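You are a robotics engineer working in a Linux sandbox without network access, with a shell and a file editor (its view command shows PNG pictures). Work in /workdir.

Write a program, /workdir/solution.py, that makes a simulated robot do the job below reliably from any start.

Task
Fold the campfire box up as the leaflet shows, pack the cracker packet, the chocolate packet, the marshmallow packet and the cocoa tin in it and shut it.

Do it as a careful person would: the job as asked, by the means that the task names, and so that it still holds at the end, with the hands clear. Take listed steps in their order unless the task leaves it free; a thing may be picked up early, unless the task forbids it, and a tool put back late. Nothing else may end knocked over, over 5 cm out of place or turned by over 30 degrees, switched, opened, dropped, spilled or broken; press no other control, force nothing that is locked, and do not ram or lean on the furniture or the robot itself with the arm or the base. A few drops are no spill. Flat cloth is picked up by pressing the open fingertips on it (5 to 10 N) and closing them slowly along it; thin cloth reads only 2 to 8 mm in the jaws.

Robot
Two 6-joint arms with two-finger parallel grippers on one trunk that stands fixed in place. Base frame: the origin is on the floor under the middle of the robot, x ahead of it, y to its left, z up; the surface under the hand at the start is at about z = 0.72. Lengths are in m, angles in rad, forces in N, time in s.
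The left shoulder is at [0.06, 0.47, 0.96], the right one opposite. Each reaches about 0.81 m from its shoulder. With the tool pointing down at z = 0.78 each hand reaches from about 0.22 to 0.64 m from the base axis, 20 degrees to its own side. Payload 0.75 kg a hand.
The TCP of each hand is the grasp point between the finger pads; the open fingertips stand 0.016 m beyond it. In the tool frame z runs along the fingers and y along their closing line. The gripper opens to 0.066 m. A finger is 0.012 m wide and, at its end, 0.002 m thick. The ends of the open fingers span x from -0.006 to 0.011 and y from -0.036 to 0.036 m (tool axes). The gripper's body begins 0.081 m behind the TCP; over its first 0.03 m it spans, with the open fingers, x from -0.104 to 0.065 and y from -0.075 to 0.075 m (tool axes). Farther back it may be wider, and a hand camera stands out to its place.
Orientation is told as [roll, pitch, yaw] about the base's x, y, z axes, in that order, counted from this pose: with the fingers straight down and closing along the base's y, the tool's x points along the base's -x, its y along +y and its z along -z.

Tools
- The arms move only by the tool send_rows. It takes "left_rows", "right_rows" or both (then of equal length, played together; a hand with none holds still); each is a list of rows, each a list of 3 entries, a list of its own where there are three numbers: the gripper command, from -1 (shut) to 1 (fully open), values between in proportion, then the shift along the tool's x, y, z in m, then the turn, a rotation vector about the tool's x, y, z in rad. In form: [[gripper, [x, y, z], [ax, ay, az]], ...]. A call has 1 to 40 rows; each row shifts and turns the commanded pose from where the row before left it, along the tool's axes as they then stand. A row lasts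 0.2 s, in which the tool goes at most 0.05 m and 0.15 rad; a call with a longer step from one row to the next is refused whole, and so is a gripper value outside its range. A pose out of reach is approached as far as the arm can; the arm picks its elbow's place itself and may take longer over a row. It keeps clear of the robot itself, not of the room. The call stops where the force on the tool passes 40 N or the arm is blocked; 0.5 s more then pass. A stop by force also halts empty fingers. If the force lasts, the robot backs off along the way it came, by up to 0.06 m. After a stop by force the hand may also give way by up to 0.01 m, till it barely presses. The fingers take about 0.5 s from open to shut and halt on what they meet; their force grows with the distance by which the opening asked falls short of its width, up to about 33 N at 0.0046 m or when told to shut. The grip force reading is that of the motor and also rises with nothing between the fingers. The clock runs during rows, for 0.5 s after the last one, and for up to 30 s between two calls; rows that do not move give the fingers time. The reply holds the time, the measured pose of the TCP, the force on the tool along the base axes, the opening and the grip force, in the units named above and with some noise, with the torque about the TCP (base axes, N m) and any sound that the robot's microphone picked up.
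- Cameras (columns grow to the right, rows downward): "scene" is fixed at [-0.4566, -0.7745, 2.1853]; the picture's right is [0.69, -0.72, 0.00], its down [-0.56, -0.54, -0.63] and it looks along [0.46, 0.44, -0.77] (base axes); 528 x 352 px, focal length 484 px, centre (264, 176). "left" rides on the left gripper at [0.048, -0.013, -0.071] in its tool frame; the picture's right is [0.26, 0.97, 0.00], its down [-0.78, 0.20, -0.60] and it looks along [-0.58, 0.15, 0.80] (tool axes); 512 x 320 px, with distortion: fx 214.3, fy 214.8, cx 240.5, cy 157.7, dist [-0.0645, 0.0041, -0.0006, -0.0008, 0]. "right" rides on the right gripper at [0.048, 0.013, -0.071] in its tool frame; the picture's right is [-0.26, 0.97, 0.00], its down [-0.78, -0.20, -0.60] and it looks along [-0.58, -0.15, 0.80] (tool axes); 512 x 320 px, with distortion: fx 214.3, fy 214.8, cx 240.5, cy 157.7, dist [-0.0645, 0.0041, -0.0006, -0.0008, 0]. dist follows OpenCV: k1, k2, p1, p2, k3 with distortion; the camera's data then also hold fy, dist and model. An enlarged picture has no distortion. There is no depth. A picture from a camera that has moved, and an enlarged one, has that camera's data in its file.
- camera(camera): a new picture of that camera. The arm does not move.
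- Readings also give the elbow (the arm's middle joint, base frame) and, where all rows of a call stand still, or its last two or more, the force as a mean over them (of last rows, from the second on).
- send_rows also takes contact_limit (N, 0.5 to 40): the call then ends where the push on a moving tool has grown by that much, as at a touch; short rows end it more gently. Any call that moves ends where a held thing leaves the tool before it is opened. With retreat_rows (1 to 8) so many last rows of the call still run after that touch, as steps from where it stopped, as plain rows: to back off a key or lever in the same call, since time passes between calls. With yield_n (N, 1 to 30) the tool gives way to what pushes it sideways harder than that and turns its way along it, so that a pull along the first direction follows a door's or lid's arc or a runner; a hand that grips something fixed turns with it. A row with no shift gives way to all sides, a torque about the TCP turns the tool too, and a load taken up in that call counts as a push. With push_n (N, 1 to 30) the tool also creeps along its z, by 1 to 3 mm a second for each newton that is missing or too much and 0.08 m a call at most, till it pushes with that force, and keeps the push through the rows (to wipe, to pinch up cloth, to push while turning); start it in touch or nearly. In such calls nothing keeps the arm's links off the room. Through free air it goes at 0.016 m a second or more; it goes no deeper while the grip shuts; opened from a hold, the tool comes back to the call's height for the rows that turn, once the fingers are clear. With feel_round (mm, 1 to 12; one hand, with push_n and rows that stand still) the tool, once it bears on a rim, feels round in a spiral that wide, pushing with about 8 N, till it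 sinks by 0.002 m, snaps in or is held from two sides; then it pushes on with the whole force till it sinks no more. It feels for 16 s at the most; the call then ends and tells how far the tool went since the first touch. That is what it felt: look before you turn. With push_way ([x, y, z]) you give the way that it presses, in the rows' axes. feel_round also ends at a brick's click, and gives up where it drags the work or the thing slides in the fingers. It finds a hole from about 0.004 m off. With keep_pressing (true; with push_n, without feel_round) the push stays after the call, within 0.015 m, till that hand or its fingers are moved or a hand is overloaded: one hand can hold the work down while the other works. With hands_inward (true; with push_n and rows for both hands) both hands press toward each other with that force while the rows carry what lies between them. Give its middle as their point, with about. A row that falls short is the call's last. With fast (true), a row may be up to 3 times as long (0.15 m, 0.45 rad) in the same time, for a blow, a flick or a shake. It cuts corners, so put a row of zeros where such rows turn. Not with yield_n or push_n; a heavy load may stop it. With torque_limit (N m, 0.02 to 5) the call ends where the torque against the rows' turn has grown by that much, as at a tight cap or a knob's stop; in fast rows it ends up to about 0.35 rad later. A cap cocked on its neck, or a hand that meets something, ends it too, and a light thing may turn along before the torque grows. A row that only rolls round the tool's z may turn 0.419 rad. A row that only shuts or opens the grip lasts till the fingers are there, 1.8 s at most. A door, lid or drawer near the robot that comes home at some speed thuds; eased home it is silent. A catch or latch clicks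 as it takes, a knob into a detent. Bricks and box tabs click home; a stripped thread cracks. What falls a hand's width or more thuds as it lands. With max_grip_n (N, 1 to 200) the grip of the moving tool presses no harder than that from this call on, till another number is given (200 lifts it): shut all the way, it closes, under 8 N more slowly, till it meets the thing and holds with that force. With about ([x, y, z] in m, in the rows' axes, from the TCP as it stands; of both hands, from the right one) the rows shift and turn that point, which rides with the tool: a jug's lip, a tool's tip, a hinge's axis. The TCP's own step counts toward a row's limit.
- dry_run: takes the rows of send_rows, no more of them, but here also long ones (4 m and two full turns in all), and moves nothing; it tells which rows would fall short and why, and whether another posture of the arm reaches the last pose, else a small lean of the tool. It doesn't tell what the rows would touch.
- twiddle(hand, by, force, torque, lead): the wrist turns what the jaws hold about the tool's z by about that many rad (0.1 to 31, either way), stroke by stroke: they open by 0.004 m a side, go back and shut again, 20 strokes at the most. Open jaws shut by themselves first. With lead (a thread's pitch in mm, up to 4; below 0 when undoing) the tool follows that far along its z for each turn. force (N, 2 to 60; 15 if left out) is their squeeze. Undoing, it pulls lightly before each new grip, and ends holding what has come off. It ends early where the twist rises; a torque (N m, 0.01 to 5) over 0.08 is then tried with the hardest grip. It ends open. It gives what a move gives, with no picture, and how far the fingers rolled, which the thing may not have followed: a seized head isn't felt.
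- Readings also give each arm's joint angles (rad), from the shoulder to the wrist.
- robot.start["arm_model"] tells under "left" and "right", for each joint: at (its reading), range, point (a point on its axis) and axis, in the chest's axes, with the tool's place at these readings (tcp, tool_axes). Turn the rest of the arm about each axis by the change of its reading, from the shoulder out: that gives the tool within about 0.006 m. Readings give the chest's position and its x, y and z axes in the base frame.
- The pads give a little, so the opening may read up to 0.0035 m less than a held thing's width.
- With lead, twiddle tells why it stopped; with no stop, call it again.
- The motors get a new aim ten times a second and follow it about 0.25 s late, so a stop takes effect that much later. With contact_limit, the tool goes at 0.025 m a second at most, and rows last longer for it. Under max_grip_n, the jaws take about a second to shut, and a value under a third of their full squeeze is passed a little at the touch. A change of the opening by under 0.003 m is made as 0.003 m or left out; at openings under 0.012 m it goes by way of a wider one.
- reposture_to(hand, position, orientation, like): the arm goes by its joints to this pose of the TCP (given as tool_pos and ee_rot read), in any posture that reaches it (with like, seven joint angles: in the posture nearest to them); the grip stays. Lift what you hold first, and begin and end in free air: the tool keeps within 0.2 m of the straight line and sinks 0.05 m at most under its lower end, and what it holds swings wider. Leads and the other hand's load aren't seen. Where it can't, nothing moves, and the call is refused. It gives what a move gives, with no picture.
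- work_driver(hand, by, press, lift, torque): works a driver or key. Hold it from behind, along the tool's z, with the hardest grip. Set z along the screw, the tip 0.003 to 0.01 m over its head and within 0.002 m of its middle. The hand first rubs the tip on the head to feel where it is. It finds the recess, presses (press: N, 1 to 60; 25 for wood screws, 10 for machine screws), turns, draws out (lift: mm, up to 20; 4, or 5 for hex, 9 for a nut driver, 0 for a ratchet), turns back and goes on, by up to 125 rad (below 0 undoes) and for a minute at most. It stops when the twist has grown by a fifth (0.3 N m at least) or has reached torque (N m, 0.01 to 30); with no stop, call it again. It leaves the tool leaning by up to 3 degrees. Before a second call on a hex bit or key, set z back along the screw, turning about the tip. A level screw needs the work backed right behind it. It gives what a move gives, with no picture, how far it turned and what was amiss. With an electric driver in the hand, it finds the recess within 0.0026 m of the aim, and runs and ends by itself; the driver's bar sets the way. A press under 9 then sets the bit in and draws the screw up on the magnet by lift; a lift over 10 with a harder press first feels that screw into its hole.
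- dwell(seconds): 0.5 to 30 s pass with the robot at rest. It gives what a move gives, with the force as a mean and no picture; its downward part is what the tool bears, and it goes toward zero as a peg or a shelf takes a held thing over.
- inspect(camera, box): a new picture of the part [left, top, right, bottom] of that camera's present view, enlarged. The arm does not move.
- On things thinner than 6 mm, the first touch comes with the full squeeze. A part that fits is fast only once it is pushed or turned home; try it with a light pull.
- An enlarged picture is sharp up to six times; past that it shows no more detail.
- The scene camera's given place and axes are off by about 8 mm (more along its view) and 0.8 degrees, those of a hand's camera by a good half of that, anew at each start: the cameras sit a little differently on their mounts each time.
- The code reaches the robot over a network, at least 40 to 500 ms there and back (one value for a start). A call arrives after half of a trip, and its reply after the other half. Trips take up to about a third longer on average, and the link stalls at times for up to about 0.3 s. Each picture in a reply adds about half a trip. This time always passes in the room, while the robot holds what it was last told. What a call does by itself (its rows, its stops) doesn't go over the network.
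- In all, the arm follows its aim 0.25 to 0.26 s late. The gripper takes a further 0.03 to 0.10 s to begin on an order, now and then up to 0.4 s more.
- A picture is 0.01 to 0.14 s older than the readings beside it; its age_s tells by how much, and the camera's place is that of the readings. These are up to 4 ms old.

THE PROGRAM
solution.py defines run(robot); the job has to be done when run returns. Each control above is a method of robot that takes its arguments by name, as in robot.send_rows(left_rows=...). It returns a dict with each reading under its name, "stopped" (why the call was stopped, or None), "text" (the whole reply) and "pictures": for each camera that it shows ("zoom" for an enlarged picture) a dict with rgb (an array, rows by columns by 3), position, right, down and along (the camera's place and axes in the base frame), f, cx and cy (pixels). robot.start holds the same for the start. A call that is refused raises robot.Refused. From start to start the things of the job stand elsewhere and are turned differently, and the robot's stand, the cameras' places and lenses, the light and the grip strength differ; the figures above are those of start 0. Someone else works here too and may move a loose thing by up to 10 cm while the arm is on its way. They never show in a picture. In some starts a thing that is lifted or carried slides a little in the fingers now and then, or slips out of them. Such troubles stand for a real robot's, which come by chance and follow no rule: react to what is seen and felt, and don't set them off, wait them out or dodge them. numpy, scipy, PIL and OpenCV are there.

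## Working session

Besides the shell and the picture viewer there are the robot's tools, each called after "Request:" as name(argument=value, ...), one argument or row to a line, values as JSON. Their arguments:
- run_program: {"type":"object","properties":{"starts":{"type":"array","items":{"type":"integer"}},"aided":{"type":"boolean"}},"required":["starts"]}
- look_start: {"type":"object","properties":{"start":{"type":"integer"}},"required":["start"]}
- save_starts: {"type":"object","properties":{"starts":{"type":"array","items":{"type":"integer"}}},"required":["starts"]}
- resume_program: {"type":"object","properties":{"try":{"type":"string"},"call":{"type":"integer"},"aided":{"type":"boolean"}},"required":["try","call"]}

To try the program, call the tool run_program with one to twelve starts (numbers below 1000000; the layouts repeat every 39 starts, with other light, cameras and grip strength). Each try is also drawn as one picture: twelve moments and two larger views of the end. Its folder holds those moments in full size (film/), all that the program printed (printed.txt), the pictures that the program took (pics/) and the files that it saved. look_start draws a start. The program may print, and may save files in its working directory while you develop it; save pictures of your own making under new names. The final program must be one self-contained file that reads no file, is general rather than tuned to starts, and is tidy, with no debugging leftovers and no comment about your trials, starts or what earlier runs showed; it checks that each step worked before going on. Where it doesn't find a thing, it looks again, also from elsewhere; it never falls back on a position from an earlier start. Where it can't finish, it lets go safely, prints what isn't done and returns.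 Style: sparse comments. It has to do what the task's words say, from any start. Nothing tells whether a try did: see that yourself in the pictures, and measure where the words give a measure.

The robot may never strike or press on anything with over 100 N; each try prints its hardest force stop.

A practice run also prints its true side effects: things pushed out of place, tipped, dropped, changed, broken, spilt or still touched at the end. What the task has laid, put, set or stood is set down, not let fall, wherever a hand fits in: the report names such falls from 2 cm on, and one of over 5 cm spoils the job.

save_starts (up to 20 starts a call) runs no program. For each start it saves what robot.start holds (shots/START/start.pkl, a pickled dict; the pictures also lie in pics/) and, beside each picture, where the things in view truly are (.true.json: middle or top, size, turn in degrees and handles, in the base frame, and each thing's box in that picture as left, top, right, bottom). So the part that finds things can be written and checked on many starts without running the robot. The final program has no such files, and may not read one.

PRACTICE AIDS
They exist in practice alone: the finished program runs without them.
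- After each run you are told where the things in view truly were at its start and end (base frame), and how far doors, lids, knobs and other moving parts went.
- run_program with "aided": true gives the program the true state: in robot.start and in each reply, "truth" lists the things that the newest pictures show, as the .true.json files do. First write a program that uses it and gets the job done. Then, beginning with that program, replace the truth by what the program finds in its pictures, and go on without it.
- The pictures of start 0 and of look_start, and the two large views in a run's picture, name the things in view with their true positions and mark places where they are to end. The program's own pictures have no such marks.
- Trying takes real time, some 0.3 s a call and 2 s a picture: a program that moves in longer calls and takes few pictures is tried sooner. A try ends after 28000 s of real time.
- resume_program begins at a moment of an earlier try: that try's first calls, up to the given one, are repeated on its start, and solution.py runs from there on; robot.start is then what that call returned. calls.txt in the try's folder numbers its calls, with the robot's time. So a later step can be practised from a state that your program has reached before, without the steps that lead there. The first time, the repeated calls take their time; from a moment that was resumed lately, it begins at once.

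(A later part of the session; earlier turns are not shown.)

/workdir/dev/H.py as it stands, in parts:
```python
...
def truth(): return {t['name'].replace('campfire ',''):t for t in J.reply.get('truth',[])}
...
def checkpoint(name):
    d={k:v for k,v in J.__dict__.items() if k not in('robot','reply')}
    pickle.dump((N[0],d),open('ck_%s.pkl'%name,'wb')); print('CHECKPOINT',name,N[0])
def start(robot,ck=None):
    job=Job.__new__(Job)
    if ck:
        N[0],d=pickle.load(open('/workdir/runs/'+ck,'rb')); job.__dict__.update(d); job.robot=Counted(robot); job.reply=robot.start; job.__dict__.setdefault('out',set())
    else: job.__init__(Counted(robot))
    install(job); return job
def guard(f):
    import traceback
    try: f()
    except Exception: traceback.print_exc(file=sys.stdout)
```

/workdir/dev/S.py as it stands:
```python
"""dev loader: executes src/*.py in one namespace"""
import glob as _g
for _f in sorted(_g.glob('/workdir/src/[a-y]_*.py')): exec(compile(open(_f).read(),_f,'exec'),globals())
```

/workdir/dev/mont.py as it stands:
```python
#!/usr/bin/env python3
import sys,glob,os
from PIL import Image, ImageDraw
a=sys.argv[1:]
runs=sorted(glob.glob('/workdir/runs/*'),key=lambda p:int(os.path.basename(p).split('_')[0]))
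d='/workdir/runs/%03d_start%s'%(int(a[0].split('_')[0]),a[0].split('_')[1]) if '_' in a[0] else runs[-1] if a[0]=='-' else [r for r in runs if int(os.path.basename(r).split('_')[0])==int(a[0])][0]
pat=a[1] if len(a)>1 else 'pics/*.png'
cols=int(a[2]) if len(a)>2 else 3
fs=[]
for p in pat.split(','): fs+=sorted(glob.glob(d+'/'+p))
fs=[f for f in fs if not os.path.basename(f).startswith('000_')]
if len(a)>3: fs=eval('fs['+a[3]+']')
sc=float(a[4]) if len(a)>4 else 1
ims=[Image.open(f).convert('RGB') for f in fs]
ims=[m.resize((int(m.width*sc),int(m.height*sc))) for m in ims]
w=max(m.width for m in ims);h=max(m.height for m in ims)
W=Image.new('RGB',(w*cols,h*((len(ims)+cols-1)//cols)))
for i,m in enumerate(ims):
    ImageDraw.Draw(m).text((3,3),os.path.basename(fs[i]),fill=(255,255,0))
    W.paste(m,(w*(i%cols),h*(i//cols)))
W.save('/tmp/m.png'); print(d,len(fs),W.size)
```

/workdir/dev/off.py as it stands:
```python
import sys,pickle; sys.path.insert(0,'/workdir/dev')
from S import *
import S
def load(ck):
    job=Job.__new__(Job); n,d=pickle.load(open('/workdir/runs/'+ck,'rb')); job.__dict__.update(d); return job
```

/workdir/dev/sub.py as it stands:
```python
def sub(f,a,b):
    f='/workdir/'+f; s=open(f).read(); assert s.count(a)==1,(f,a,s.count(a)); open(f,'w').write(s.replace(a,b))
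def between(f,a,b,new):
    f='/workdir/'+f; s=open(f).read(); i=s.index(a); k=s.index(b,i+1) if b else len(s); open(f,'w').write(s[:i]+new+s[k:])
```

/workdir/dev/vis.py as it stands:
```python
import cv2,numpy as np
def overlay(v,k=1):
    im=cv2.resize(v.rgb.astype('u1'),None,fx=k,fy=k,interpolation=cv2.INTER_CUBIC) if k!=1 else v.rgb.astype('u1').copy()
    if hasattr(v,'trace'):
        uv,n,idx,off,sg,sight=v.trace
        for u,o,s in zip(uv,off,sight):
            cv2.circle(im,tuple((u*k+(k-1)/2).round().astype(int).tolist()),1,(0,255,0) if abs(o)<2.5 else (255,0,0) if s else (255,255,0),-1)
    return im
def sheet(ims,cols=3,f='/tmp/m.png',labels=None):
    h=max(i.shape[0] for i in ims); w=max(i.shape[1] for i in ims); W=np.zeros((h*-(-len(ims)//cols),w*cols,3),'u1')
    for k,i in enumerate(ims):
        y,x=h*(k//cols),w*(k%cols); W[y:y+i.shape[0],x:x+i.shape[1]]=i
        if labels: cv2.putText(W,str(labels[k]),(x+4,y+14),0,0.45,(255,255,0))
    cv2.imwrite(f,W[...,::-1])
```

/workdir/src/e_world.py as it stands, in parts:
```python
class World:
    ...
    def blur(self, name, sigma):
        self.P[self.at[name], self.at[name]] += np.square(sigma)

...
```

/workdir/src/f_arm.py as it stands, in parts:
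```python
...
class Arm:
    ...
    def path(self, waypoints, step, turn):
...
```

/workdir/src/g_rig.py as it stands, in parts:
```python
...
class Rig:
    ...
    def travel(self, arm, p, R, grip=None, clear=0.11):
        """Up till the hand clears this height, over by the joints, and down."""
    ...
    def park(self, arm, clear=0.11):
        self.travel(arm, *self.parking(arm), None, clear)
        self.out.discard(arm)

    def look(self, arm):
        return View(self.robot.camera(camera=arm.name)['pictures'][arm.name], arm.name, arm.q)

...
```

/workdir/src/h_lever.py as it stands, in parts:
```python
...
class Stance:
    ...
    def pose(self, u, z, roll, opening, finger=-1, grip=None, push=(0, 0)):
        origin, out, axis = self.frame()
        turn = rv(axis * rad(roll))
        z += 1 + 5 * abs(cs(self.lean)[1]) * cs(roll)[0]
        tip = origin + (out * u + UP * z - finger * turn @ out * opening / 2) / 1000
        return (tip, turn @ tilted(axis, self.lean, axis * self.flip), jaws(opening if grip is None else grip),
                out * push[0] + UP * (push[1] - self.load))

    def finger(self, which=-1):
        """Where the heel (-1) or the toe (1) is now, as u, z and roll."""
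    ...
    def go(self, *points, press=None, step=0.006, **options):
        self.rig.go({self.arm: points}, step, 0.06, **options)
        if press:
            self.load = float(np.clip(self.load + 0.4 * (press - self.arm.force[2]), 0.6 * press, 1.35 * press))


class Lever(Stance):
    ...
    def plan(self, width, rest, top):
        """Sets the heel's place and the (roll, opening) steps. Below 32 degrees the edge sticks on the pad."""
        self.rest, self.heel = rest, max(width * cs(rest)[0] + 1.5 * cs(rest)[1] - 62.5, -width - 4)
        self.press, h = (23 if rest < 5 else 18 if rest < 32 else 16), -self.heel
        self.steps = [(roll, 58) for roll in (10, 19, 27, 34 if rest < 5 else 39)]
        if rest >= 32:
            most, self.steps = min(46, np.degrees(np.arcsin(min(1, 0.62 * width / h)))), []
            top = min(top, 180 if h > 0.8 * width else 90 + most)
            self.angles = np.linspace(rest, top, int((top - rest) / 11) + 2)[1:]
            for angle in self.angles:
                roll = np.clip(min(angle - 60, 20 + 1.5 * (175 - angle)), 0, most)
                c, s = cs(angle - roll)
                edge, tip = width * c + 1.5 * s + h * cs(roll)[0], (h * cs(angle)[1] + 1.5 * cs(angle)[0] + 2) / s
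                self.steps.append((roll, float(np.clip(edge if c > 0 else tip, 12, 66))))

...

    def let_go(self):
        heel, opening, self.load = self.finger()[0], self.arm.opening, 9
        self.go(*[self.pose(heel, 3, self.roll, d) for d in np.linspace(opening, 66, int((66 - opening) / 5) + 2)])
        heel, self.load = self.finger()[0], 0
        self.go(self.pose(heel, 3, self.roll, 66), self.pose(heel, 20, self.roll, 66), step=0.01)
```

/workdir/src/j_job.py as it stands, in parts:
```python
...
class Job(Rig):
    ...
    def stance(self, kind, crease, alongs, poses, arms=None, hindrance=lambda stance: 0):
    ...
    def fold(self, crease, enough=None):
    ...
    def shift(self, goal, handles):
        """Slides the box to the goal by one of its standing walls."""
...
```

Request:
resume_program(
  try="053_start2",
  call=99,
  aided=true,
)

```text
start 2: the program ran to its end; ended at 196 s after 6 calls; force stops 0; side effects: campfire is still touched; picture: runs/055_start2/film.png
truly, at the start (base frame, m): campfire box middle [0.41, -0.009, 0.721], turned -7.0 degrees; cracker packet middle [0.58, -0.298, 0.734], turned 128.0 degrees; campfire box inside top [0.411, -0.008, 0.723], turned -7.0 degrees; chocolate packet middle [0.45, -0.364, 0.729], turned -122.0 degrees; marshmallow packet middle [0.596, 0.399, 0.734], turned -98.0 degrees; cocoa tin middle [0.402, 0.413, 0.734], turned 51.0 degrees; campfire box lid flap middle [0.448, 0.309, 0.721], turned to 0.0 degrees (shut 90.0, open 0.0); campfire box lid middle [0.436, 0.207, 0.721], turned to 0.0 degrees (shut 90.0, open 0.0); campfire box left lid wing middle [0.331, 0.223, 0.721], turned to 0.0 degrees (shut 90.0, open 0.0); campfire box left front ear middle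 [0.282, -0.107, 0.721], turned to -0.0 degrees (shut 90.0, open 0.0); campfire box right lid wing middle [0.542, 0.198, 0.721], turned to 0.0 degrees (shut 90.0, open 0.0); campfire box wall top middle [0.394, -0.149, 0.721], turned to -0.0 degrees (shut 90.0, open 0.0); campfire box front wall middle [0.398, -0.12, 0.721], turned to -0.0 degrees (shut 90.0, open 0.0); campfire box inner wall middle [0.391, -0.176, 0.721], turned to -0.0 degrees (shut 90.0, open 0.0); campfire box back wall middle [0.423, 0.102, 0.721], turned to -0.0 degrees (shut 90.0, open 0.0); campfire box left side middle [0.295, 0.004, 0.721], turned to 0.0 degrees (shut 90.0, open 0.0)
truly, at the end (base frame, m): campfire box middle [0.444, -0.072, 0.799], turned -7.0 degrees; cracker packet middle [0.58, -0.298, 0.734], turned 128.0 degrees; campfire box inside top [0.444, -0.07, 0.8], turned -7.0 degrees; chocolate packet middle [0.45, -0.364, 0.729], turned -122.0 degrees; marshmallow packet middle [0.596, 0.399, 0.734], turned -98.0 degrees; cocoa tin middle [0.402, 0.413, 0.734], turned 51.0 degrees; campfire box left side middle [0.343, -0.059, 0.799], turned to 72.2 degrees (shut 90.0, open 0.0); campfire box left front ear middle [0.328, -0.17, 0.799], turned to -0.6 degrees (shut 90.0, open 0.0); campfire box front wall middle [0.43, -0.183, 0.799], turned to 0.1 degrees (shut 90.0, open 0.0); campfire box wall top middle [0.426, -0.211, 0.799], turned to 0.0 degrees (shut 90.0, open 0.0); campfire box inner wall middle [0.422, -0.239, 0.799], turned to 0.0 degrees (shut 90.0, open 0.0); campfire box left back ear middle [0.358, 0.052, 0.799], turned to -0.6 degrees (shut 90.0, open 0.0); campfire box back wall middle [0.459, 0.039, 0.797], turned to -2.6 degrees (shut 90.0, open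 0.0); campfire box right side middle [0.557, -0.087, 0.826], turned to 0.0 degrees (shut 90.0, open 0.0); campfire box right front ear middle [0.542, -0.198, 0.826], turned to 0.0 degrees (shut 90.0, open 0.0); campfire box left lid wing middle [0.373, 0.161, 0.765], turned to 0.2 degrees (shut 90.0, open 0.0)
truly, parts that move: campfire box lid flap turns from 90 (shut) to 0 (open) degrees: 0 at the start, 0 to 0 on the way, 0 at the end; campfire box lid turns from 90 (shut) to 0 (open) degrees: 0 at the start, -2 to 0 on the way, -1.8 at the end; campfire box left lid wing turns from 90 (shut) to 0 (open) degrees: 0 at the start, 0 to 0.2 on the way, 0.2 at the end; campfire box left front ear turns from 90 (shut) to 0 (open) degrees: -0 at the start, -0.6 to -0 on the way, -0.6 at the end; campfire box right lid wing turns from 90 (shut) to 0 (open) degrees: 0 at the start, 0 to 0 on the way, 0 at the end; campfire box wall top turns from 90 (shut) to 0 (open) degrees: -0 at the start, -0 to -0 on the way, 0 at the end; campfire box front wall turns from 90 (shut) to 0 (open) degrees: -0 at the start, -0 to 0.1 on the way, 0.1 at the end; campfire box inner wall turns from 90 (shut) to 0 (open) degrees: -0 at the start, -0 to -0 on the way, 0 at the end
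back [0.3275, -0.1045, 0.7774] [-0.5, 0.5, -5.4] 0.066 [([0.42, -0.07, 0.761], 10)] [72.2]
back [0.3528, -0.1059, 0.8099] [-3.7, -3.6, -2.0] 0.066 [([0.444, -0.072, 0.798], 13)] [72.2]
```

```bash
cd /workdir; python dev/mont.py 055 'pics/*zoom.png' 3 0:3 0.7
```

```text
/workdir/runs/055_start2 3 (1107, 246)
```

View /tmp/m.png

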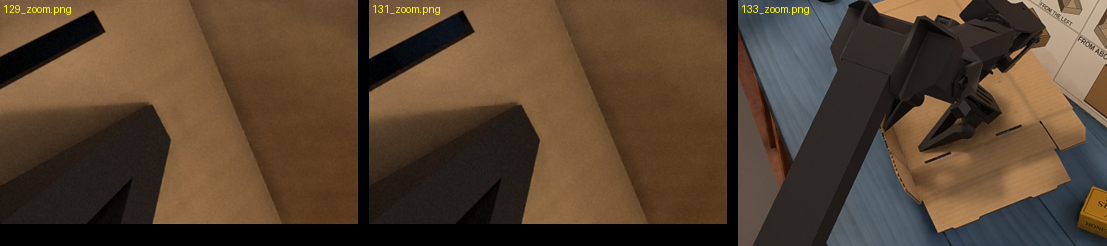

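```bash
cd /workdir; cat > solution.py <<'E'
import sys,os; sys.path.insert(0,'/workdir/dev')
from H import *
def run(robot):
    j=start(robot,'042_start2/ck_drag.pkl'); j.unsure|=set(j.arms.values()); j.out=set(j.arms.values()); guard(lambda:job(j))
def job(j):
    arm=j.arms['right']; j.park(j.arms['left'])
    for along,u0,u1,roll,press in ((-55,-45,-40,46,33),(0,-45,-40,46,33),(-55,-25,-18,46,18),(-55,-25,-18,46,26),(-55,-25,-18,46,33),(0,-25,-18,46,33),(-55,-16,-9,46,33),(-55,-25,-18,30,33),(-55,-25,-18,0,33)):
        s=j.stance(Lever,('side',-1),[along],lambda s:[s.pose(u0,3,r,66) for r in (0,46)],[arm])
        j.travel(arm,*s.pose(u0,30,0,66)[:3],clear=0.03); j.world.blur('box',[0.01,0.01,0.05]); j.world.see(j.look(arm))
        s.go(s.pose(u0,12,roll,66),s.pose(u0,3,roll,66),step=0.015); s.load=press
        s.go(s.pose(u0,3,roll,66),press=press); s.go(s.pose(u0,3,roll,66),press=press)
        s.go(s.pose(u1,3,roll,66,push=(8,0)),press=press)
        u=s.finger()[0]; s.load=0
        s.go(s.pose(u,3,roll,66),s.pose(u,20,roll,66),step=0.01)
        z=truth()['box']['centre'][2]; print('TRIAL',along,u0,u1,roll,press,s.lean,'z',z)
        if z>0.724:
            s.go(s.pose(u,3,roll,66),s.pose(u,3,0,66),s.pose(u,20,0,66),step=0.01)
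            print('TRIAL unrolled z',truth()['box']['centre'][2])
E
```

```text
(no output)
```

Request:
resume_program(
  try="042_start2",
  call=35,
  aided=true,
)

```text
start 2: the program ran to its end; ended at 104 s after 9 calls; force stops 1, the hardest at 48 N; side effects: campfire is still touched; picture: runs/056_start2/film.png
truly, at the start (base frame, m): campfire box middle [0.41, -0.009, 0.721], turned -7.0 degrees; cracker packet middle [0.58, -0.298, 0.734], turned 128.0 degrees; campfire box inside top [0.411, -0.008, 0.723], turned -7.0 degrees; chocolate packet middle [0.45, -0.364, 0.729], turned -122.0 degrees; marshmallow packet middle [0.596, 0.399, 0.734], turned -98.0 degrees; cocoa tin middle [0.402, 0.413, 0.734], turned 51.0 degrees; campfire box lid flap middle [0.448, 0.309, 0.721], turned to 0.0 degrees (shut 90.0, open 0.0); campfire box lid middle [0.436, 0.207, 0.721], turned to 0.0 degrees (shut 90.0, open 0.0); campfire box left lid wing middle [0.331, 0.223, 0.721], turned to 0.0 degrees (shut 90.0, open 0.0); campfire box left front ear middle [0.282, -0.107, 0.721], turned to -0.0 degrees (shut 90.0, open 0.0); campfire box right lid wing middle [0.542, 0.198, 0.721], turned to 0.0 degrees (shut 90.0, open 0.0); campfire box wall top middle [0.394, -0.149, 0.721], turned to -0.0 degrees (shut 90.0, open 0.0); campfire box front wall middle [0.398, -0.12, 0.721], turned to -0.0 degrees (shut 90.0, open 0.0); campfire box inner wall middle [0.391, -0.176, 0.721], turned to -0.0 degrees (shut 90.0, open 0.0); campfire box back wall middle [0.423, 0.102, 0.721], turned to -0.0 degrees (shut 90.0, open 0.0); campfire box left side middle [0.295, 0.004, 0.721], turned to 0.0 degrees (shut 90.0, open 0.0)
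truly, at the end (base frame, m): campfire box middle [0.406, -0.068, 0.722], turned -8.0 degrees; cracker packet middle [0.58, -0.298, 0.734], turned 128.0 degrees; campfire box inside top [0.407, -0.066, 0.723], turned -8.0 degrees; chocolate packet middle [0.45, -0.364, 0.729], turned -122.0 degrees; marshmallow packet middle [0.596, 0.399, 0.734], turned -98.0 degrees; cocoa tin middle [0.402, 0.413, 0.734], turned 51.0 degrees; campfire box left side middle [0.291, -0.052, 0.722], turned to 0.0 degrees (shut 90.0, open 0.0); campfire box front wall middle [0.391, -0.179, 0.722], turned to 0.0 degrees (shut 90.0, open 0.0); campfire box left front ear middle [0.276, -0.164, 0.722], turned to 0.0 degrees (shut 90.0, open 0.0); campfire box wall top middle [0.388, -0.207, 0.722], turned to 0.0 degrees (shut 90.0, open 0.0); campfire box inner wall middle [0.384, -0.235, 0.722], turned to 0.0 degrees (shut 90.0, open 0.0); campfire box back wall middle [0.421, 0.043, 0.722], turned to -0.0 degrees (shut 90.0, open 0.0); campfire box left back ear middle [0.306, 0.058, 0.722], turned to 0.0 degrees (shut 90.0, open 0.0); campfire box right side middle [0.522, -0.084, 0.722], turned to 0.0 degrees (shut 90.0, open 0.0); campfire box right front ear middle [0.507, -0.195, 0.722], turned to 0.0 degrees (shut 90.0, open 0.0); campfire box right back ear middle [0.537, 0.027, 0.722], turned to 0.0 degrees (shut 90.0, open 0.0)
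truly, parts that move: campfire box lid flap turns from 90 (shut) to 0 (open) degrees: 0 at the start, 0 to 0 on the way, 0 at the end; campfire box lid turns from 90 (shut) to 0 (open) degrees: 0 at the start, 0 to 0 on the way, 0 at the end; campfire box left lid wing turns from 90 (shut) to 0 (open) degrees: 0 at the start, 0 to 0 on the way, 0 at the end; campfire box left front ear turns from 90 (shut) to 0 (open) degrees: -0 at the start, -0 to -0 on the way, 0 at the end; campfire box right lid wing turns from 90 (shut) to 0 (open) degrees: 0 at the start, 0 to 0 on the way, 0 at the end; campfire box wall top turns from 90 (shut) to 0 (open) degrees: -0 at the start, -0 to -0 on the way, 0 at the end; campfire box front wall turns from 90 (shut) to 0 (open) degrees: -0 at the start, -0 to -0 on the way, 0 at the end; campfire box inner wall turns from 90 (shut) to 0 (open) degrees: -0 at the start, -0 to -0 on the way, 0 at the end
```

```bash
cd /workdir; dev/o | grep -B3 'TRIAL\|Error' | grep -v '^--' | cut -c1-150
```

```text
(no output)
```

```bash
cd /workdir; dev/o | cut -c1-200 | head -8; python - <<'E'
import sys; sys.path.insert(0,'dev')
from sub import *
sub('solution.py',"s.load=press\n","s.load=0.65*press\n")
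sub('solution.py',"""        s.go(s.pose(u0,3,roll,66),press=press); s.go(s.pose(u0,3,roll,66),press=press)
        s.go(s.pose(u1,3,roll,66,push=(8,0)),press=press)
""","""        try:
            for k in range(3): s.go(s.pose(u0,3,roll,66),press=press)
            s.go(s.pose(u1,3,roll,66,push=(5,0)),press=press)
        except Stopped: pass
""")
E
```

```text
#36 90 travel:park l[-197 625 209] e[-3.7 -0.4 -1.4] F[0 0 0] o66  b[3 0 -0]  
#38 92 travel:park l[-191 628 210] e[1.1 0.5 0.5] F[-3 -3 -2] o66  b[3 0 -0]  
#39 93 travel:job r[-314 -177 230] e[-1.5 0.2 0.3] F[-1 6 0] o66  b[3 0 -0]  
#41 98 travel:job r[-79 -55 30] e[0.1 0.2 -0.5] F[-3 -6 3] o66  b[3 0 -0]  
  VIEW 42 right ok n86 0.93  |  b[4 -1 -0]
#43 102 job r[-68 -55 29] e[1.1 0.4 1.5] F[-7 -9 9] o65  b[4 -1 -0]  
#44 104 job r[-68 -54 28] e[0.0 0.0 0.0] F[-3 -3 5] o65  b[4 -1 -0] ERR stopped in row 9 (right hand): the force on the tool passed its limit at 48 N (the readings are from after the stop); the comman
Traceback (most recent call last):
```

Request:
resume_program(
  try="042_start2",
  call=35,
  aided=true,
)

```text
start 2: the program ran to its end; ended at 249 s after 84 calls; force stops 2, the hardest at 40 N; side effects: none; picture: runs/057_start2/film.png
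truly, at the start (base frame, m): campfire box middle [0.41, -0.009, 0.721], turned -7.0 degrees; cracker packet middle [0.58, -0.298, 0.734], turned 128.0 degrees; campfire box inside top [0.411, -0.008, 0.723], turned -7.0 degrees; chocolate packet middle [0.45, -0.364, 0.729], turned -122.0 degrees; marshmallow packet middle [0.596, 0.399, 0.734], turned -98.0 degrees; cocoa tin middle [0.402, 0.413, 0.734], turned 51.0 degrees; campfire box lid flap middle [0.448, 0.309, 0.721], turned to 0.0 degrees (shut 90.0, open 0.0); campfire box lid middle [0.436, 0.207, 0.721], turned to 0.0 degrees (shut 90.0, open 0.0); campfire box left lid wing middle [0.331, 0.223, 0.721], turned to 0.0 degrees (shut 90.0, open 0.0); campfire box left front ear middle [0.282, -0.107, 0.721], turned to -0.0 degrees (shut 90.0, open 0.0); campfire box right lid wing middle [0.542, 0.198, 0.721], turned to 0.0 degrees (shut 90.0, open 0.0); campfire box wall top middle [0.394, -0.149, 0.721], turned to -0.0 degrees (shut 90.0, open 0.0); campfire box front wall middle [0.398, -0.12, 0.721], turned to -0.0 degrees (shut 90.0, open 0.0); campfire box inner wall middle [0.391, -0.176, 0.721], turned to -0.0 degrees (shut 90.0, open 0.0); campfire box back wall middle [0.423, 0.102, 0.721], turned to -0.0 degrees (shut 90.0, open 0.0); campfire box left side middle [0.295, 0.004, 0.721], turned to 0.0 degrees (shut 90.0, open 0.0)
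truly, at the end (base frame, m): campfire box middle [0.423, -0.063, 0.722], turned -9.0 degrees; cracker packet middle [0.58, -0.298, 0.734], turned 128.0 degrees; campfire box inside top [0.424, -0.061, 0.723], turned -9.0 degrees; chocolate packet middle [0.45, -0.364, 0.729], turned -122.0 degrees; marshmallow packet middle [0.596, 0.399, 0.734], turned -98.0 degrees; cocoa tin middle [0.402, 0.413, 0.734], turned 51.0 degrees; campfire box left side middle [0.308, -0.045, 0.722], turned to 0.0 degrees (shut 90.0, open 0.0); campfire box left front ear middle [0.291, -0.156, 0.722], turned to 0.5 degrees (shut 90.0, open 0.0); campfire box front wall middle [0.406, -0.173, 0.722], turned to 0.1 degrees (shut 90.0, open 0.0); campfire box wall top middle [0.402, -0.201, 0.722], turned to 0.0 degrees (shut 90.0, open 0.0); campfire box inner wall middle [0.398, -0.229, 0.722], turned to 0.1 degrees (shut 90.0, open 0.0); campfire box left back ear middle [0.325, 0.065, 0.722], turned to 1.2 degrees (shut 90.0, open 0.0); campfire box back wall middle [0.441, 0.047, 0.721], turned to -0.0 degrees (shut 90.0, open 0.0); campfire box right side middle [0.539, -0.081, 0.722], turned to 0.0 degrees (shut 90.0, open 0.0); campfire box right front ear middle [0.521, -0.192, 0.722], turned to 0.1 degrees (shut 90.0, open 0.0); campfire box right back ear middle [0.556, 0.029, 0.722], turned to 0.9 degrees (shut 90.0, open 0.0)
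truly, parts that move: campfire box lid flap turns from 90 (shut) to 0 (open) degrees: 0 at the start, 0 to 0 on the way, 0 at the end; campfire box lid turns from 90 (shut) to 0 (open) degrees: 0 at the start, 0 to 0 on the way, 0 at the end; campfire box left lid wing turns from 90 (shut) to 0 (open) degrees: 0 at the start, 0 to 1.1 on the way, 1.1 at the end; campfire box left front ear turns from 90 (shut) to 0 (open) degrees: -0 at the start, -0.1 to 0.7 on the way, 0.5 at the end; campfire box right lid wing turns from 90 (shut) to 0 (open) degrees: 0 at the start, 0 to 0 on the way, 0 at the end; campfire box wall top turns from 90 (shut) to 0 (open) degrees: -0 at the start, -0.1 to -0 on the way, 0 at the end; campfire box front wall turns from 90 (shut) to 0 (open) degrees: -0 at the start, -0 to 0.3 on the way, 0.1 at the end; campfire box inner wall turns from 90 (shut) to 0 (open) degrees: -0 at the start, -0.1 to 0.1 on the way, 0.1 at the end
```

```bash
cd /workdir; dev/o | grep -B3 'TRIAL\|Error' | grep -v '^--' | cut -c1-150
```

```text
#46 106 job r[-67 -54 27] e[2.7 0.8 -1.0] F[1 1 32] o62  b[4 -0 -0]  
#47 107 job r[-67 -54 27] e[7.0 1.4 -0.7] F[13 7 30] o63  b[4 -0 -0]  
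#48 109 job r[-69 -55 43] e[-0.6 -0.0 -2.2] F[8 9 -6] o66 ls=1 b[3 -0 -0 t8]  
TRIAL -55 -45 -40 46 33 0 z 0.741
#49 113 job r[-79 -55 19] e[-0.6 0.3 -1.9] F[4 7 -5] o66 ls=1 rfe=1 b[7 0 -0]  
TRIAL unrolled z 0.722
#52 119 job r[-68 1 30] e[1.7 1.0 1.5] F[-7 -8 7] o66 ls=1 rfe=1 b[5 -1 -0]  
#53 121 job r[-67 1 29] e[0.0 0.0 0.0] F[1 -1 3] o65 ls=1 rfe=1 b[5 -1 -0] ERR stopped in row 6 (right hand): the force on the tool passed its limit a
#54 122 job r[-65 2 51] e[2.3 2.3 4.8] F[4 5 -6] o66 bw=3 lbe=1 ls=1 rbe=1 rfe=1 b[7 1 -0 t8]  
TRIAL 0 -45 -40 46 33 16 z 0.742
#55 127 job r[-73 5 30] e[3.9 4.8 7.8] F[5 7 -5] o66 lbe=1 ls=1 rbe=1 b[9 1 -0]  
TRIAL unrolled z 0.722
#63 137 job r[-87 -54 28] e[2.0 0.8 0.2] F[-2 -1 18] o64 lbe=1 ls=1 rbe=1 rfe=1 b[4 -3 -0]  
#64 138 job r[-92 -54 28] e[4.7 1.0 0.7] F[12 6 12] o65 lbe=1 ls=1 rbe=1 rfe=1 b[2 -4 -0]  
#65 140 job r[-92 -56 42] e[-0.2 -1.4 -2.6] F[8 8 -6] o66 bw=-1 lbe=1 lfe=1 ls=1 rbe=1 rfe=1 b[-0 -4 -0 t8]  
TRIAL -55 -25 -18 46 18 0 z 0.743
#66 144 job r[-102 -55 21] e[-0.6 -0.1 -0.3] F[4 8 -6] o66 lbe=1 lfe=1 ls=1 rbe=1 b[4 -4 -0]  
TRIAL unrolled z 0.722
#72 153 job r[-88 -54 27] e[1.9 0.6 -0.4] F[-1 -0 27] o63 lbe=1 lfe=1 ls=1 rbe=1 b[4 -4 0]  
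#73 154 job r[-89 -54 28] e[7.7 1.4 0.3] F[11 4 19] o65 lbe=1 lfe=1 ls=1 rbe=1 b[4 -4 0]  
#74 156 job r[-89 -56 42] e[-0.5 -0.9 -2.4] F[7 9 -7] o66 bw=-1 lbe=1 lfe=1 ls=1 rbe=1 b[3 -4 0 t8]  
TRIAL -55 -25 -18 46 26 0 z 0.744
#75 160 job r[-99 -55 19] e[0.0 0.1 -1.6] F[3 7 -5] o66 lbe=1 lfe=1 ls=1 rbe=1 b[7 -3 0]  
TRIAL unrolled z 0.722
#81 169 job r[-88 -55 27] e[1.8 -0.3 -0.9] F[-5 -6 33] o62 lbe=1 lfe=1 ls=1 rbe=1 b[5 -2 0]  
#82 170 job r[-89 -55 27] e[7.9 0.5 -0.9] F[12 3 30] o63 lbe=1 lfe=1 ls=1 rbe=1 b[5 -2 0]  
#83 172 job r[-89 -56 42] e[0.0 -1.0 -2.8] F[7 10 -7] o66 bw=-1 lbe=1 lfe=1 ls=1 rbe=1 b[3 -3 0 t8]  
TRIAL -55 -25 -18 46 33 0 z 0.743
#84 177 job r[-99 -55 20] e[-0.2 -0.0 -0.9] F[4 7 -5] o66 lbe=1 lfe=1 ls=1 rbe=1 b[6 -1 0]  
TRIAL unrolled z 0.722
#88 191 job r[-89 0 30] e[0.6 0.0 2.1] F[-7 -8 5] o66 lbe=1 lfe=1 ls=1 rbe=1 b[4 1 0]  
#89 193 job r[-87 -0 29] e[0.0 0.0 0.0] F[-5 -5 5] o65 lbe=1 lfe=1 ls=1 rbe=1 b[4 1 0] ERR stopped in row 6 (right hand): the force on the tool passed
#90 195 job r[-85 3 50] e[2.0 3.3 5.2] F[8 9 -6] o66 bw=5 lbe=4 lfe=1 ls=1 rbe=2 b[7 5 0 t10]  
TRIAL 0 -25 -18 46 33 8 z 0.742
#91 199 job r[-94 6 29] e[3.6 5.9 7.3] F[4 9 -6] o66 lbe=1 llw=1 ls=1 b[8 5 -1]  
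TRIAL unrolled z 0.722
#100 219 job r[-96 -54 26] e[2.8 1.0 -1.3] F[0 1 33] o62 lbe=1 ls=1 rbe=1 b[4 -3 -0]  
#101 220 job r[-97 -54 27] e[8.8 1.3 -0.8] F[12 6 28] o63 lbe=1 ls=1 rbe=1 b[4 -3 -0]  
#102 222 job r[-97 -56 43] e[-0.6 -1.0 -1.5] F[8 9 -7] o66 bw=-1 lbe=1 ls=1 rbe=1 b[3 -4 1 t7]  
TRIAL -55 -16 -9 46 33 0 z 0.744
#103 227 job r[-108 -55 20] e[-0.5 -0.4 -0.9] F[3 6 -5] o66 lbe=1 llw=1 ls=1 b[6 -4 -0]  
TRIAL unrolled z 0.722
#109 234 job r[-92 -54 20] e[2.6 1.4 -0.5] F[-2 -1 32] o63 lbe=1 ls=1 rbe=1 b[5 -4 -0]  
#110 236 job r[-94 -53 21] e[8.6 2.4 0.1] F[9 3 29] o64 lbe=1 ls=1 rbe=1 b[5 -4 -0]  
#111 238 job r[-94 -55 36] e[-0.5 -0.4 -1.7] F[6 9 -5] o66 lbe=1 ls=1 rbe=1 b[3 -5 -0]  
TRIAL -55 -25 -18 30 33 0 z 0.722
#117 246 job r[-100 -55 4] e[-0.0 0.2 0.1] F[0 -1 31] o66 lbe=1 rbe=1 b[5 -2 -0]  
#118 247 job r[-100 -54 4] e[6.5 0.8 0.5] F[13 8 27] o65 lbe=1 rbe=1 b[5 -2 -0]  
#119 249 job r[-100 -56 20] e[0.8 -1.3 -1.2] F[1 3 -5] o66 lbe=1 rbe=1 b[4 -3 -0]  
TRIAL -55 -25 -18 0 33 0 z 0.722
```

```bash
cd /workdir
python - <<'E'
import sys; sys.path.insert(0,'dev')
from sub import *
sub('src/h_lever.py',"min(46, np.degrees","min(38, np.degrees")
sub('src/h_lever.py',"34 if rest < 5 else 39","34 if rest < 5 else 38")
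between('src/h_lever.py','    def let_go(self):',None,'''    def let_go(self):
        """A tip that is lifted at a slant can take the card with it, so the hand rolls back first."""
        heel, opening, self.load = self.finger()[0], self.arm.opening, 9
        self.go(*[self.pose(heel, 3, self.roll, d) for d in np.linspace(opening, 66, int((66 - opening) / 5) + 2)],
                *[self.pose(heel, 3, roll, 66) for roll in np.linspace(self.roll, min(self.roll, 14), 4)[1:]], step=0.01)
        heel, self.load, self.roll = self.finger()[0], 0, min(self.roll, 14)
        self.go(self.pose(heel, 3, self.roll, 66), self.pose(heel + 4, 25, self.roll, 66), step=0.01)
''')
E
cat > solution.py <<'E'
import sys,os; sys.path.insert(0,'/workdir/dev')
from H import *
def run(robot):
    j=start(robot,'042_start2/ck_drag.pkl'); j.unsure|=set(j.arms.values()); j.out=set(j.arms.values()); guard(lambda:job(j))
def job(j):
    j.fold(('side',-1),84); checkpoint('s1')
    j.shift(np.array([0.36,-0.16,0]),[('side',-1)]); checkpoint('sh')
    j.fold(('side',1),84); checkpoint('s2')
    j.shift(np.array([0.395,-0.01,0]),[('side',-1),('side',1)]); checkpoint('mid')
E
```

```text
(no output)
```

Request:
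resume_program(
  try="042_start2",
  call=35,
  aided=true,
)

```text
start 2: the program ran to its end; ended at 333 s after 148 calls; force stops 0; side effects: none; picture: runs/058_start2/film.png
truly, at the start (base frame, m): campfire box middle [0.41, -0.009, 0.721], turned -7.0 degrees; cracker packet middle [0.58, -0.298, 0.734], turned 128.0 degrees; campfire box inside top [0.411, -0.008, 0.723], turned -7.0 degrees; chocolate packet middle [0.45, -0.364, 0.729], turned -122.0 degrees; marshmallow packet middle [0.596, 0.399, 0.734], turned -98.0 degrees; cocoa tin middle [0.402, 0.413, 0.734], turned 51.0 degrees; campfire box lid flap middle [0.448, 0.309, 0.721], turned to 0.0 degrees (shut 90.0, open 0.0); campfire box lid middle [0.436, 0.207, 0.721], turned to 0.0 degrees (shut 90.0, open 0.0); campfire box left lid wing middle [0.331, 0.223, 0.721], turned to 0.0 degrees (shut 90.0, open 0.0); campfire box left front ear middle [0.282, -0.107, 0.721], turned to -0.0 degrees (shut 90.0, open 0.0); campfire box right lid wing middle [0.542, 0.198, 0.721], turned to 0.0 degrees (shut 90.0, open 0.0); campfire box wall top middle [0.394, -0.149, 0.721], turned to -0.0 degrees (shut 90.0, open 0.0); campfire box front wall middle [0.398, -0.12, 0.721], turned to -0.0 degrees (shut 90.0, open 0.0); campfire box inner wall middle [0.391, -0.176, 0.721], turned to -0.0 degrees (shut 90.0, open 0.0); campfire box back wall middle [0.423, 0.102, 0.721], turned to -0.0 degrees (shut 90.0, open 0.0); campfire box left side middle [0.295, 0.004, 0.721], turned to 0.0 degrees (shut 90.0, open 0.0)
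truly, at the end (base frame, m): campfire box middle [0.377, -0.143, 0.722], turned 0.0 degrees; cracker packet middle [0.58, -0.298, 0.734], turned 128.0 degrees; campfire box inside top [0.377, -0.141, 0.723], turned 0.0 degrees; chocolate packet middle [0.447, -0.383, 0.729], turned -121.0 degrees; marshmallow packet middle [0.596, 0.399, 0.734], turned -98.0 degrees; cocoa tin middle [0.402, 0.413, 0.734], turned 51.0 degrees; campfire box left side middle [0.281, -0.143, 0.746], turned to 80.7 degrees (shut 90.0, open 0.0); campfire box left back ear middle [0.276, -0.032, 0.745], turned to -11.9 degrees (shut 90.0, open 0.0); campfire box left front ear middle [0.275, -0.255, 0.745], turned to -12.0 degrees (shut 90.0, open 0.0); campfire box back wall middle [0.377, -0.031, 0.722], turned to -0.1 degrees (shut 90.0, open 0.0); campfire box front wall middle [0.377, -0.254, 0.722], turned to 0.1 degrees (shut 90.0, open 0.0); campfire box wall top middle [0.377, -0.283, 0.722], turned to 0.0 degrees (shut 90.0, open 0.0); campfire box inner wall middle [0.377, -0.311, 0.722], turned to 0.0 degrees (shut 90.0, open 0.0); campfire box left lid wing middle [0.271, 0.079, 0.722], turned to 0.1 degrees (shut 90.0, open 0.0); campfire box right side middle [0.494, -0.143, 0.722], turned to 0.1 degrees (shut 90.0, open 0.0); campfire box lid middle [0.377, 0.076, 0.721], turned to 0.1 degrees (shut 90.0, open 0.0)
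truly, parts that move: campfire box lid flap turns from 90 (shut) to 0 (open) degrees: 0 at the start, 0 to 0 on the way, 0 at the end; campfire box lid turns from 90 (shut) to 0 (open) degrees: 0 at the start, -0.1 to 0.1 on the way, 0.1 at the end; campfire box left lid wing turns from 90 (shut) to 0 (open) degrees: 0 at the start, 0 to 0.1 on the way, 0.1 at the end; campfire box left front ear turns from 90 (shut) to 0 (open) degrees: -0 at the start, -30.1 to -0 on the way, -12 at the end; campfire box right lid wing turns from 90 (shut) to 0 (open) degrees: 0 at the start, 0 to 0 on the way, 0 at the end; campfire box wall top turns from 90 (shut) to 0 (open) degrees: -0 at the start, -0 to -0 on the way, 0 at the end; campfire box front wall turns from 90 (shut) to 0 (open) degrees: -0 at the start, -0 to 0.1 on the way, 0.1 at the end; campfire box inner wall turns from 90 (shut) to 0 (open) degrees: -0 at the start, -0 to -0 on the way, 0 at the end
```

```bash
cd /workdir; dev/o | grep -v ' seat \|travel\|let_go\| fold ' | sed 's/lbe=-*[0-9]* //; s/rbe=-*[0-9]* //' | cut -c1-130 | tail -n +18 | head -130
```

```text
#80 160 move r A[-15.9 3.8 9.9] B[40.6 13.7] o57.4 S6 F[4 -8 18] T-0.67 ls=42 b[4 -1 -0]  
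#81 162 move r A[-16.1 4.2 18.7] B[35.8 21.8] o54.8 S6 F[5 -8 19] T-0.64 ls=55 b[4 -1 -0]  
#82 164 move r A[-13.1 4.6 27.0] B[30.8 27.0] o49.3 S5 F[5 -8 18] T-0.51 ls=65 b[4 -1 -0]  
#83 165 move r A[-12.1 4.8 37.6] B[21.9 31.1] o43.0 S3 F[6 -9 21] T-0.59 ls=82 b[4 -1 -0]  
  VIEW 87 right ok n120 0.98 ls=37 | ls=39 b[3 -2 0]
#92 182 move r A[-21.7 4.0 -0.2] B[34.8 3.8] o56.5 S2 F[3 -3 20] T-0.47 ls=44 b[4 -0 0]  
#93 183 move r A[-21.7 3.8 -0.2] B[28.2 3.7] o49.9 S1 F[4 -7 20] T-0.54 ls=54 b[4 -0 0]  
#94 185 move r A[-21.8 3.9 7.4] B[24.7 9.9] o46.9 S0 F[3 -7 17] T-0.62 ls=65 b[4 -0 0]  
#95 186 move r A[-21.9 4.0 17.4] B[22.5 17.9] o46.6 S0 F[5 -9 18] T-0.71 ls=75 b[4 -0 0]  
#96 188 move r A[-22.3 4.0 27.5] B[18.5 25.2] o46.0 S0 F[6 -10 19] T-0.66 ls=84 b[4 -0 0]  
#97 189 move r A[-22.1 4.2 37.4] B[11.1 29.6] o41.8 S0 F[6 -10 20] T-0.65 ls=96 b[4 -0 0]  
#98 191 move r A[-18.8 4.4 38.3] B[7.9 25.4] o33.9 S0 F[8 -12 21] T-0.40 ls=102 b[5 -0 0]  
#99 192 move r A[-18.2 4.4 38.0] B[1.8 20.0] o25.3 S0 F[9 -12 19] T-0.36 ls=111 b[5 -0 0]  
#100 193 move r A[-17.4 4.5 37.9] B[-4.7 14.4] o16.1 S0 F[8 -11 19] T-0.24 ls=121 b[5 -0 0]  
  VIEW 104 right ok n127 1.00 ls=62 | ls=62 b[4 -0 0]
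#110 211 move r A[-38.2 3.8 10.7] B[22.9 15.4] o62.2 S0 F[5 -7 18] T-0.74 ls=69 b[4 1 0]  
#111 213 move r A[-38.6 4.1 20.5] B[19.1 25.7] o61.6 S0 F[5 -8 20] T-0.74 ls=77 b[4 1 0]  
#112 214 move r A[-38.4 4.1 29.5] B[11.5 32.4] o57.4 S0 F[6 -9 18] T-0.70 ls=89 b[4 1 0]  
#113 216 move r A[-38.4 4.4 37.5] B[3.8 36.8] o53.2 S0 F[6 -8 17] T-0.58 ls=98 b[4 1 0]  
#114 217 move r A[-37.2 4.3 37.9] B[-1.4 32.2] o45.4 S0 F[6 -8 17] T-0.44 ls=106 b[4 1 0]  
#115 218 move r A[-36.9 4.3 37.9] B[-6.8 27.7] o38.1 S0 F[8 -9 18] T-0.41 ls=115 b[4 1 0]  
#116 219 move r A[-35.8 4.4 37.9] B[-12.5 22.5] o29.5 S0 F[9 -10 20] T-0.49 ls=125 b[4 1 0]  
  VIEW 120 right ok n137 1.00 ls=66 | ls=67 b[4 -1 0]
#125 237 move r A[-41.6 3.8 15.2] B[21.4 20.9] o65.3 S0 F[4 -6 20] T-0.78 ls=74 b[4 -1 0]  
#126 238 move r A[-41.8 4.1 25.3] B[16.6 31.8] o64.6 S0 F[6 -8 20] T-0.74 ls=82 b[4 -1 0]  
#127 240 move r A[-41.7 4.1 35.2] B[5.9 37.6] o58.2 S0 F[5 -8 18] T-0.62 ls=95 b[4 -1 0]  
#128 241 move r A[-38.1 4.1 37.9] B[0.9 34.5] o49.5 S0 F[7 -8 22] T-0.43 ls=102 b[5 -1 0]  
#129 242 move r A[-37.2 4.3 38.2] B[-4.1 30.4] o42.1 S0 F[9 -10 18] T-0.45 ls=111 b[5 -1 0]  
#130 244 move r A[-36.7 4.1 37.9] B[-10.0 24.8] o33.8 S0 F[6 -6 18] T-0.39 ls=120 b[5 -1 0]  
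#131 246 move r A[-32.5 4.1 38.0] B[-11.3 20.7] o27.0 S0 F[12 -12 33] T-0.26 lfe=-1 ls=124 b[5 -1 0]  
#132 247 move r A[-32.4 3.9 38.0] B[-14.6 17.9] o22.6 S0 F[13 -13 31] T-0.34 lfe=-1 ls=133 b[5 -1 0]  
#133 248 move r A[-31.1 4.3 38.2] B[-16.9 15.4] o18.1 S7 F[13 -13 30] T0.03 lfe=-14 ls=142 b[5 -1 0]  
  VIEW 137 right ok n140 1.00 ls=79 | lfe=-2 ls=78 b[4 0 0]
#142 267 move r A[-51.7 4.1 27.5] B[4.9 33.6] o63.9 S0 F[7 -8 21] T-0.79 lfe=-2 ls=94 b[4 0 0]  
#143 269 move r A[-52.3 4.1 36.7] B[-1.3 42.0] o63.6 S0 F[7 -9 20] T-0.69 lfe=-2 ls=100 b[4 0 0]  
#144 270 move r A[-51.6 4.4 37.2] B[-5.6 39.3] o57.8 S0 F[8 -10 20] T-0.60 lfe=-2 ls=106 b[4 0 0]  
#145 272 move r A[-50.8 4.1 37.4] B[-11.6 34.0] o49.3 S0 F[10 -10 18] T-0.54 lfe=-2 ls=115 b[4 0 0]  
#146 273 move r A[-49.9 4.2 37.4] B[-17.4 29.0] o40.8 S0 F[5 -6 19] T-0.26 lfe=-2 ls=125 b[4 0 0]  
#147 275 move r A[-47.1 3.9 37.5] B[-20.3 24.5] o33.8 S0 F[13 -13 32] T-0.45 lfe=-3 ls=133 b[4 0 0]  
#148 276 move r A[-46.5 3.8 37.4] B[-23.2 21.6] o29.3 S0 F[12 -14 32] T-0.31 lfe=-14 ls=140 b[4 0 0]  
#149 278 move r A[-44.3 5.0 37.9] B[-24.4 20.5] o25.2 S2 F[3 -4 4] T-0.05 lfe=-17 ls=142 b[7 2 0] ERR stopped in row 2 (right hand
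#150 280 withdraw r[-33 -53 64] e[2.9 1.8 5.5] F[-0 -0 -5] o66 lfe=-8 ls=83 b[21 8 1]  
  VIEW 154 right ok n135 0.94 ls=83 | lfe=-8 ls=83 b[4 1 -0]
#159 295 move r A[-56.8 4.0 32.3] B[-2.7 38.1] o64.0 S0 F[7 -6 21] T-0.72 lfe=-8 ls=102 b[5 1 1]  
#160 296 move r A[-56.8 4.1 34.2] B[-4.0 40.0] o63.9 S0 F[7 -6 21] T-0.74 lfe=-8 ls=103 b[5 1 1]  
#161 297 move r A[-55.9 4.1 34.7] B[-11.7 34.6] o53.7 S0 F[7 -7 16] T-0.63 lfe=-8 ls=115 b[4 1 1]  
#162 298 move r A[-54.5 4.0 34.8] B[-17.3 29.9] o45.4 S0 F[8 -7 19] T-0.53 lfe=-8 ls=124 b[4 1 1]  
#163 300 move r A[-53.7 3.9 34.6] B[-22.9 25.1] o37.4 S0 F[12 -10 30] T-0.45 lfe=-8 ls=136 b[5 1 1]  
#164 300 move r A[-53.3 3.9 34.6] B[-26.0 22.7] o33.1 S0 F[6 -5 28] T-0.07 lfe=-18 ls=142 b[5 1 1]  
#165 302 move r A[-51.2 3.9 34.8] B[-28.0 20.1] o28.3 S6 F[14 -14 32] T-0.41 lfe=-30 ls=148 b[5 1 1]  
  VIEW 169 right ok n135 0.96 ls=85 | lfe=-12 ls=85 b[5 1 1]
CHECKPOINT s1 169
  VIEW 171 right ok n103 0.82 ls=84 | lfe=-12 ls=85 b[4 -0 1]
#172 316 shift r[-96 -1 34] e[-1.1 -0.7 -1.3] F[-1 -2 2] o30 lfe=-12 ls=85 b[4 -0 1]  
#173 318 shift r[-95 0 33] e[-0.6 0.0 -1.7] F[0 3 7] o2 lfe=-12 ls=84 b[3 -0 1]  
#174 321 shift r[-134 -78 33] e[0.9 -0.6 -2.2] F[0 -0 4] o2 lfe=-12 ls=84 b[-36 -72 5]  
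#175 322 withdraw r[-138 -77 77] e[-0.2 1.4 -0.8] F[-0 -1 -5] o27 lfe=-12 ls=84 b[-36 -72 5]  
  VIEW 176 right ok n100 0.87 ls=83 | lfe=-12 ls=84 b[3 -1 0]
  VIEW 178 right ok n102 0.93 ls=81 | lfe=-12 ls=84 b[3 -1 0]
#179 327 shift r[-97 0 34] e[0.1 0.1 -0.4] F[-2 -3 3] o30 lfe=-12 ls=84 b[3 -1 0]  
#180 329 shift r[-97 -0 33] e[-0.1 -0.0 -1.4] F[-2 -5 2] o2 lfe=-12 ls=81 b[4 -1 0]  
#181 331 shift r[-115 -29 34] e[-0.1 0.6 -0.6] F[1 3 2] o2 lfe=-12 ls=81 b[-15 -27 2]  
#182 333 withdraw r[-121 -28 79] e[-0.5 1.5 0.2] F[1 3 -3] o27 lfe=-12 ls=81 b[-15 -27 2]  
  VIEW 183 right ok n98 1.00 ls=79 | lfe=-12 ls=81 b[3 1 0]
Traceback (most recent call last):
  File "/workdir/dev/H.py", line 70, in guard
    try: f()
         ~^^
  File "solution.py", line 4, in <lambda>
    j=start(robot,'042_start2/ck_drag.pkl'); j.unsure|=set(j.arms.values()); j.out=set(j.arms.values()); guard(lambda:job(j))
                                                                                                                      ~~~^^^
  File "solution.py", line 7, in job
    j.shift(np.array([0.36,-0.16,0]),[('side',-1)]); checkpoint('sh')
    ~~~~~~~^^^^^^^^^^^^^^^^^^^^^^^^^^^^^^^^^^^^^^^^
  File "/workdir/src/j_job.py", line 122, in shift
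    raise Failed('no hand reaches a wall to slide the box by')
S.Failed: no hand reaches a wall to slide the box by
```

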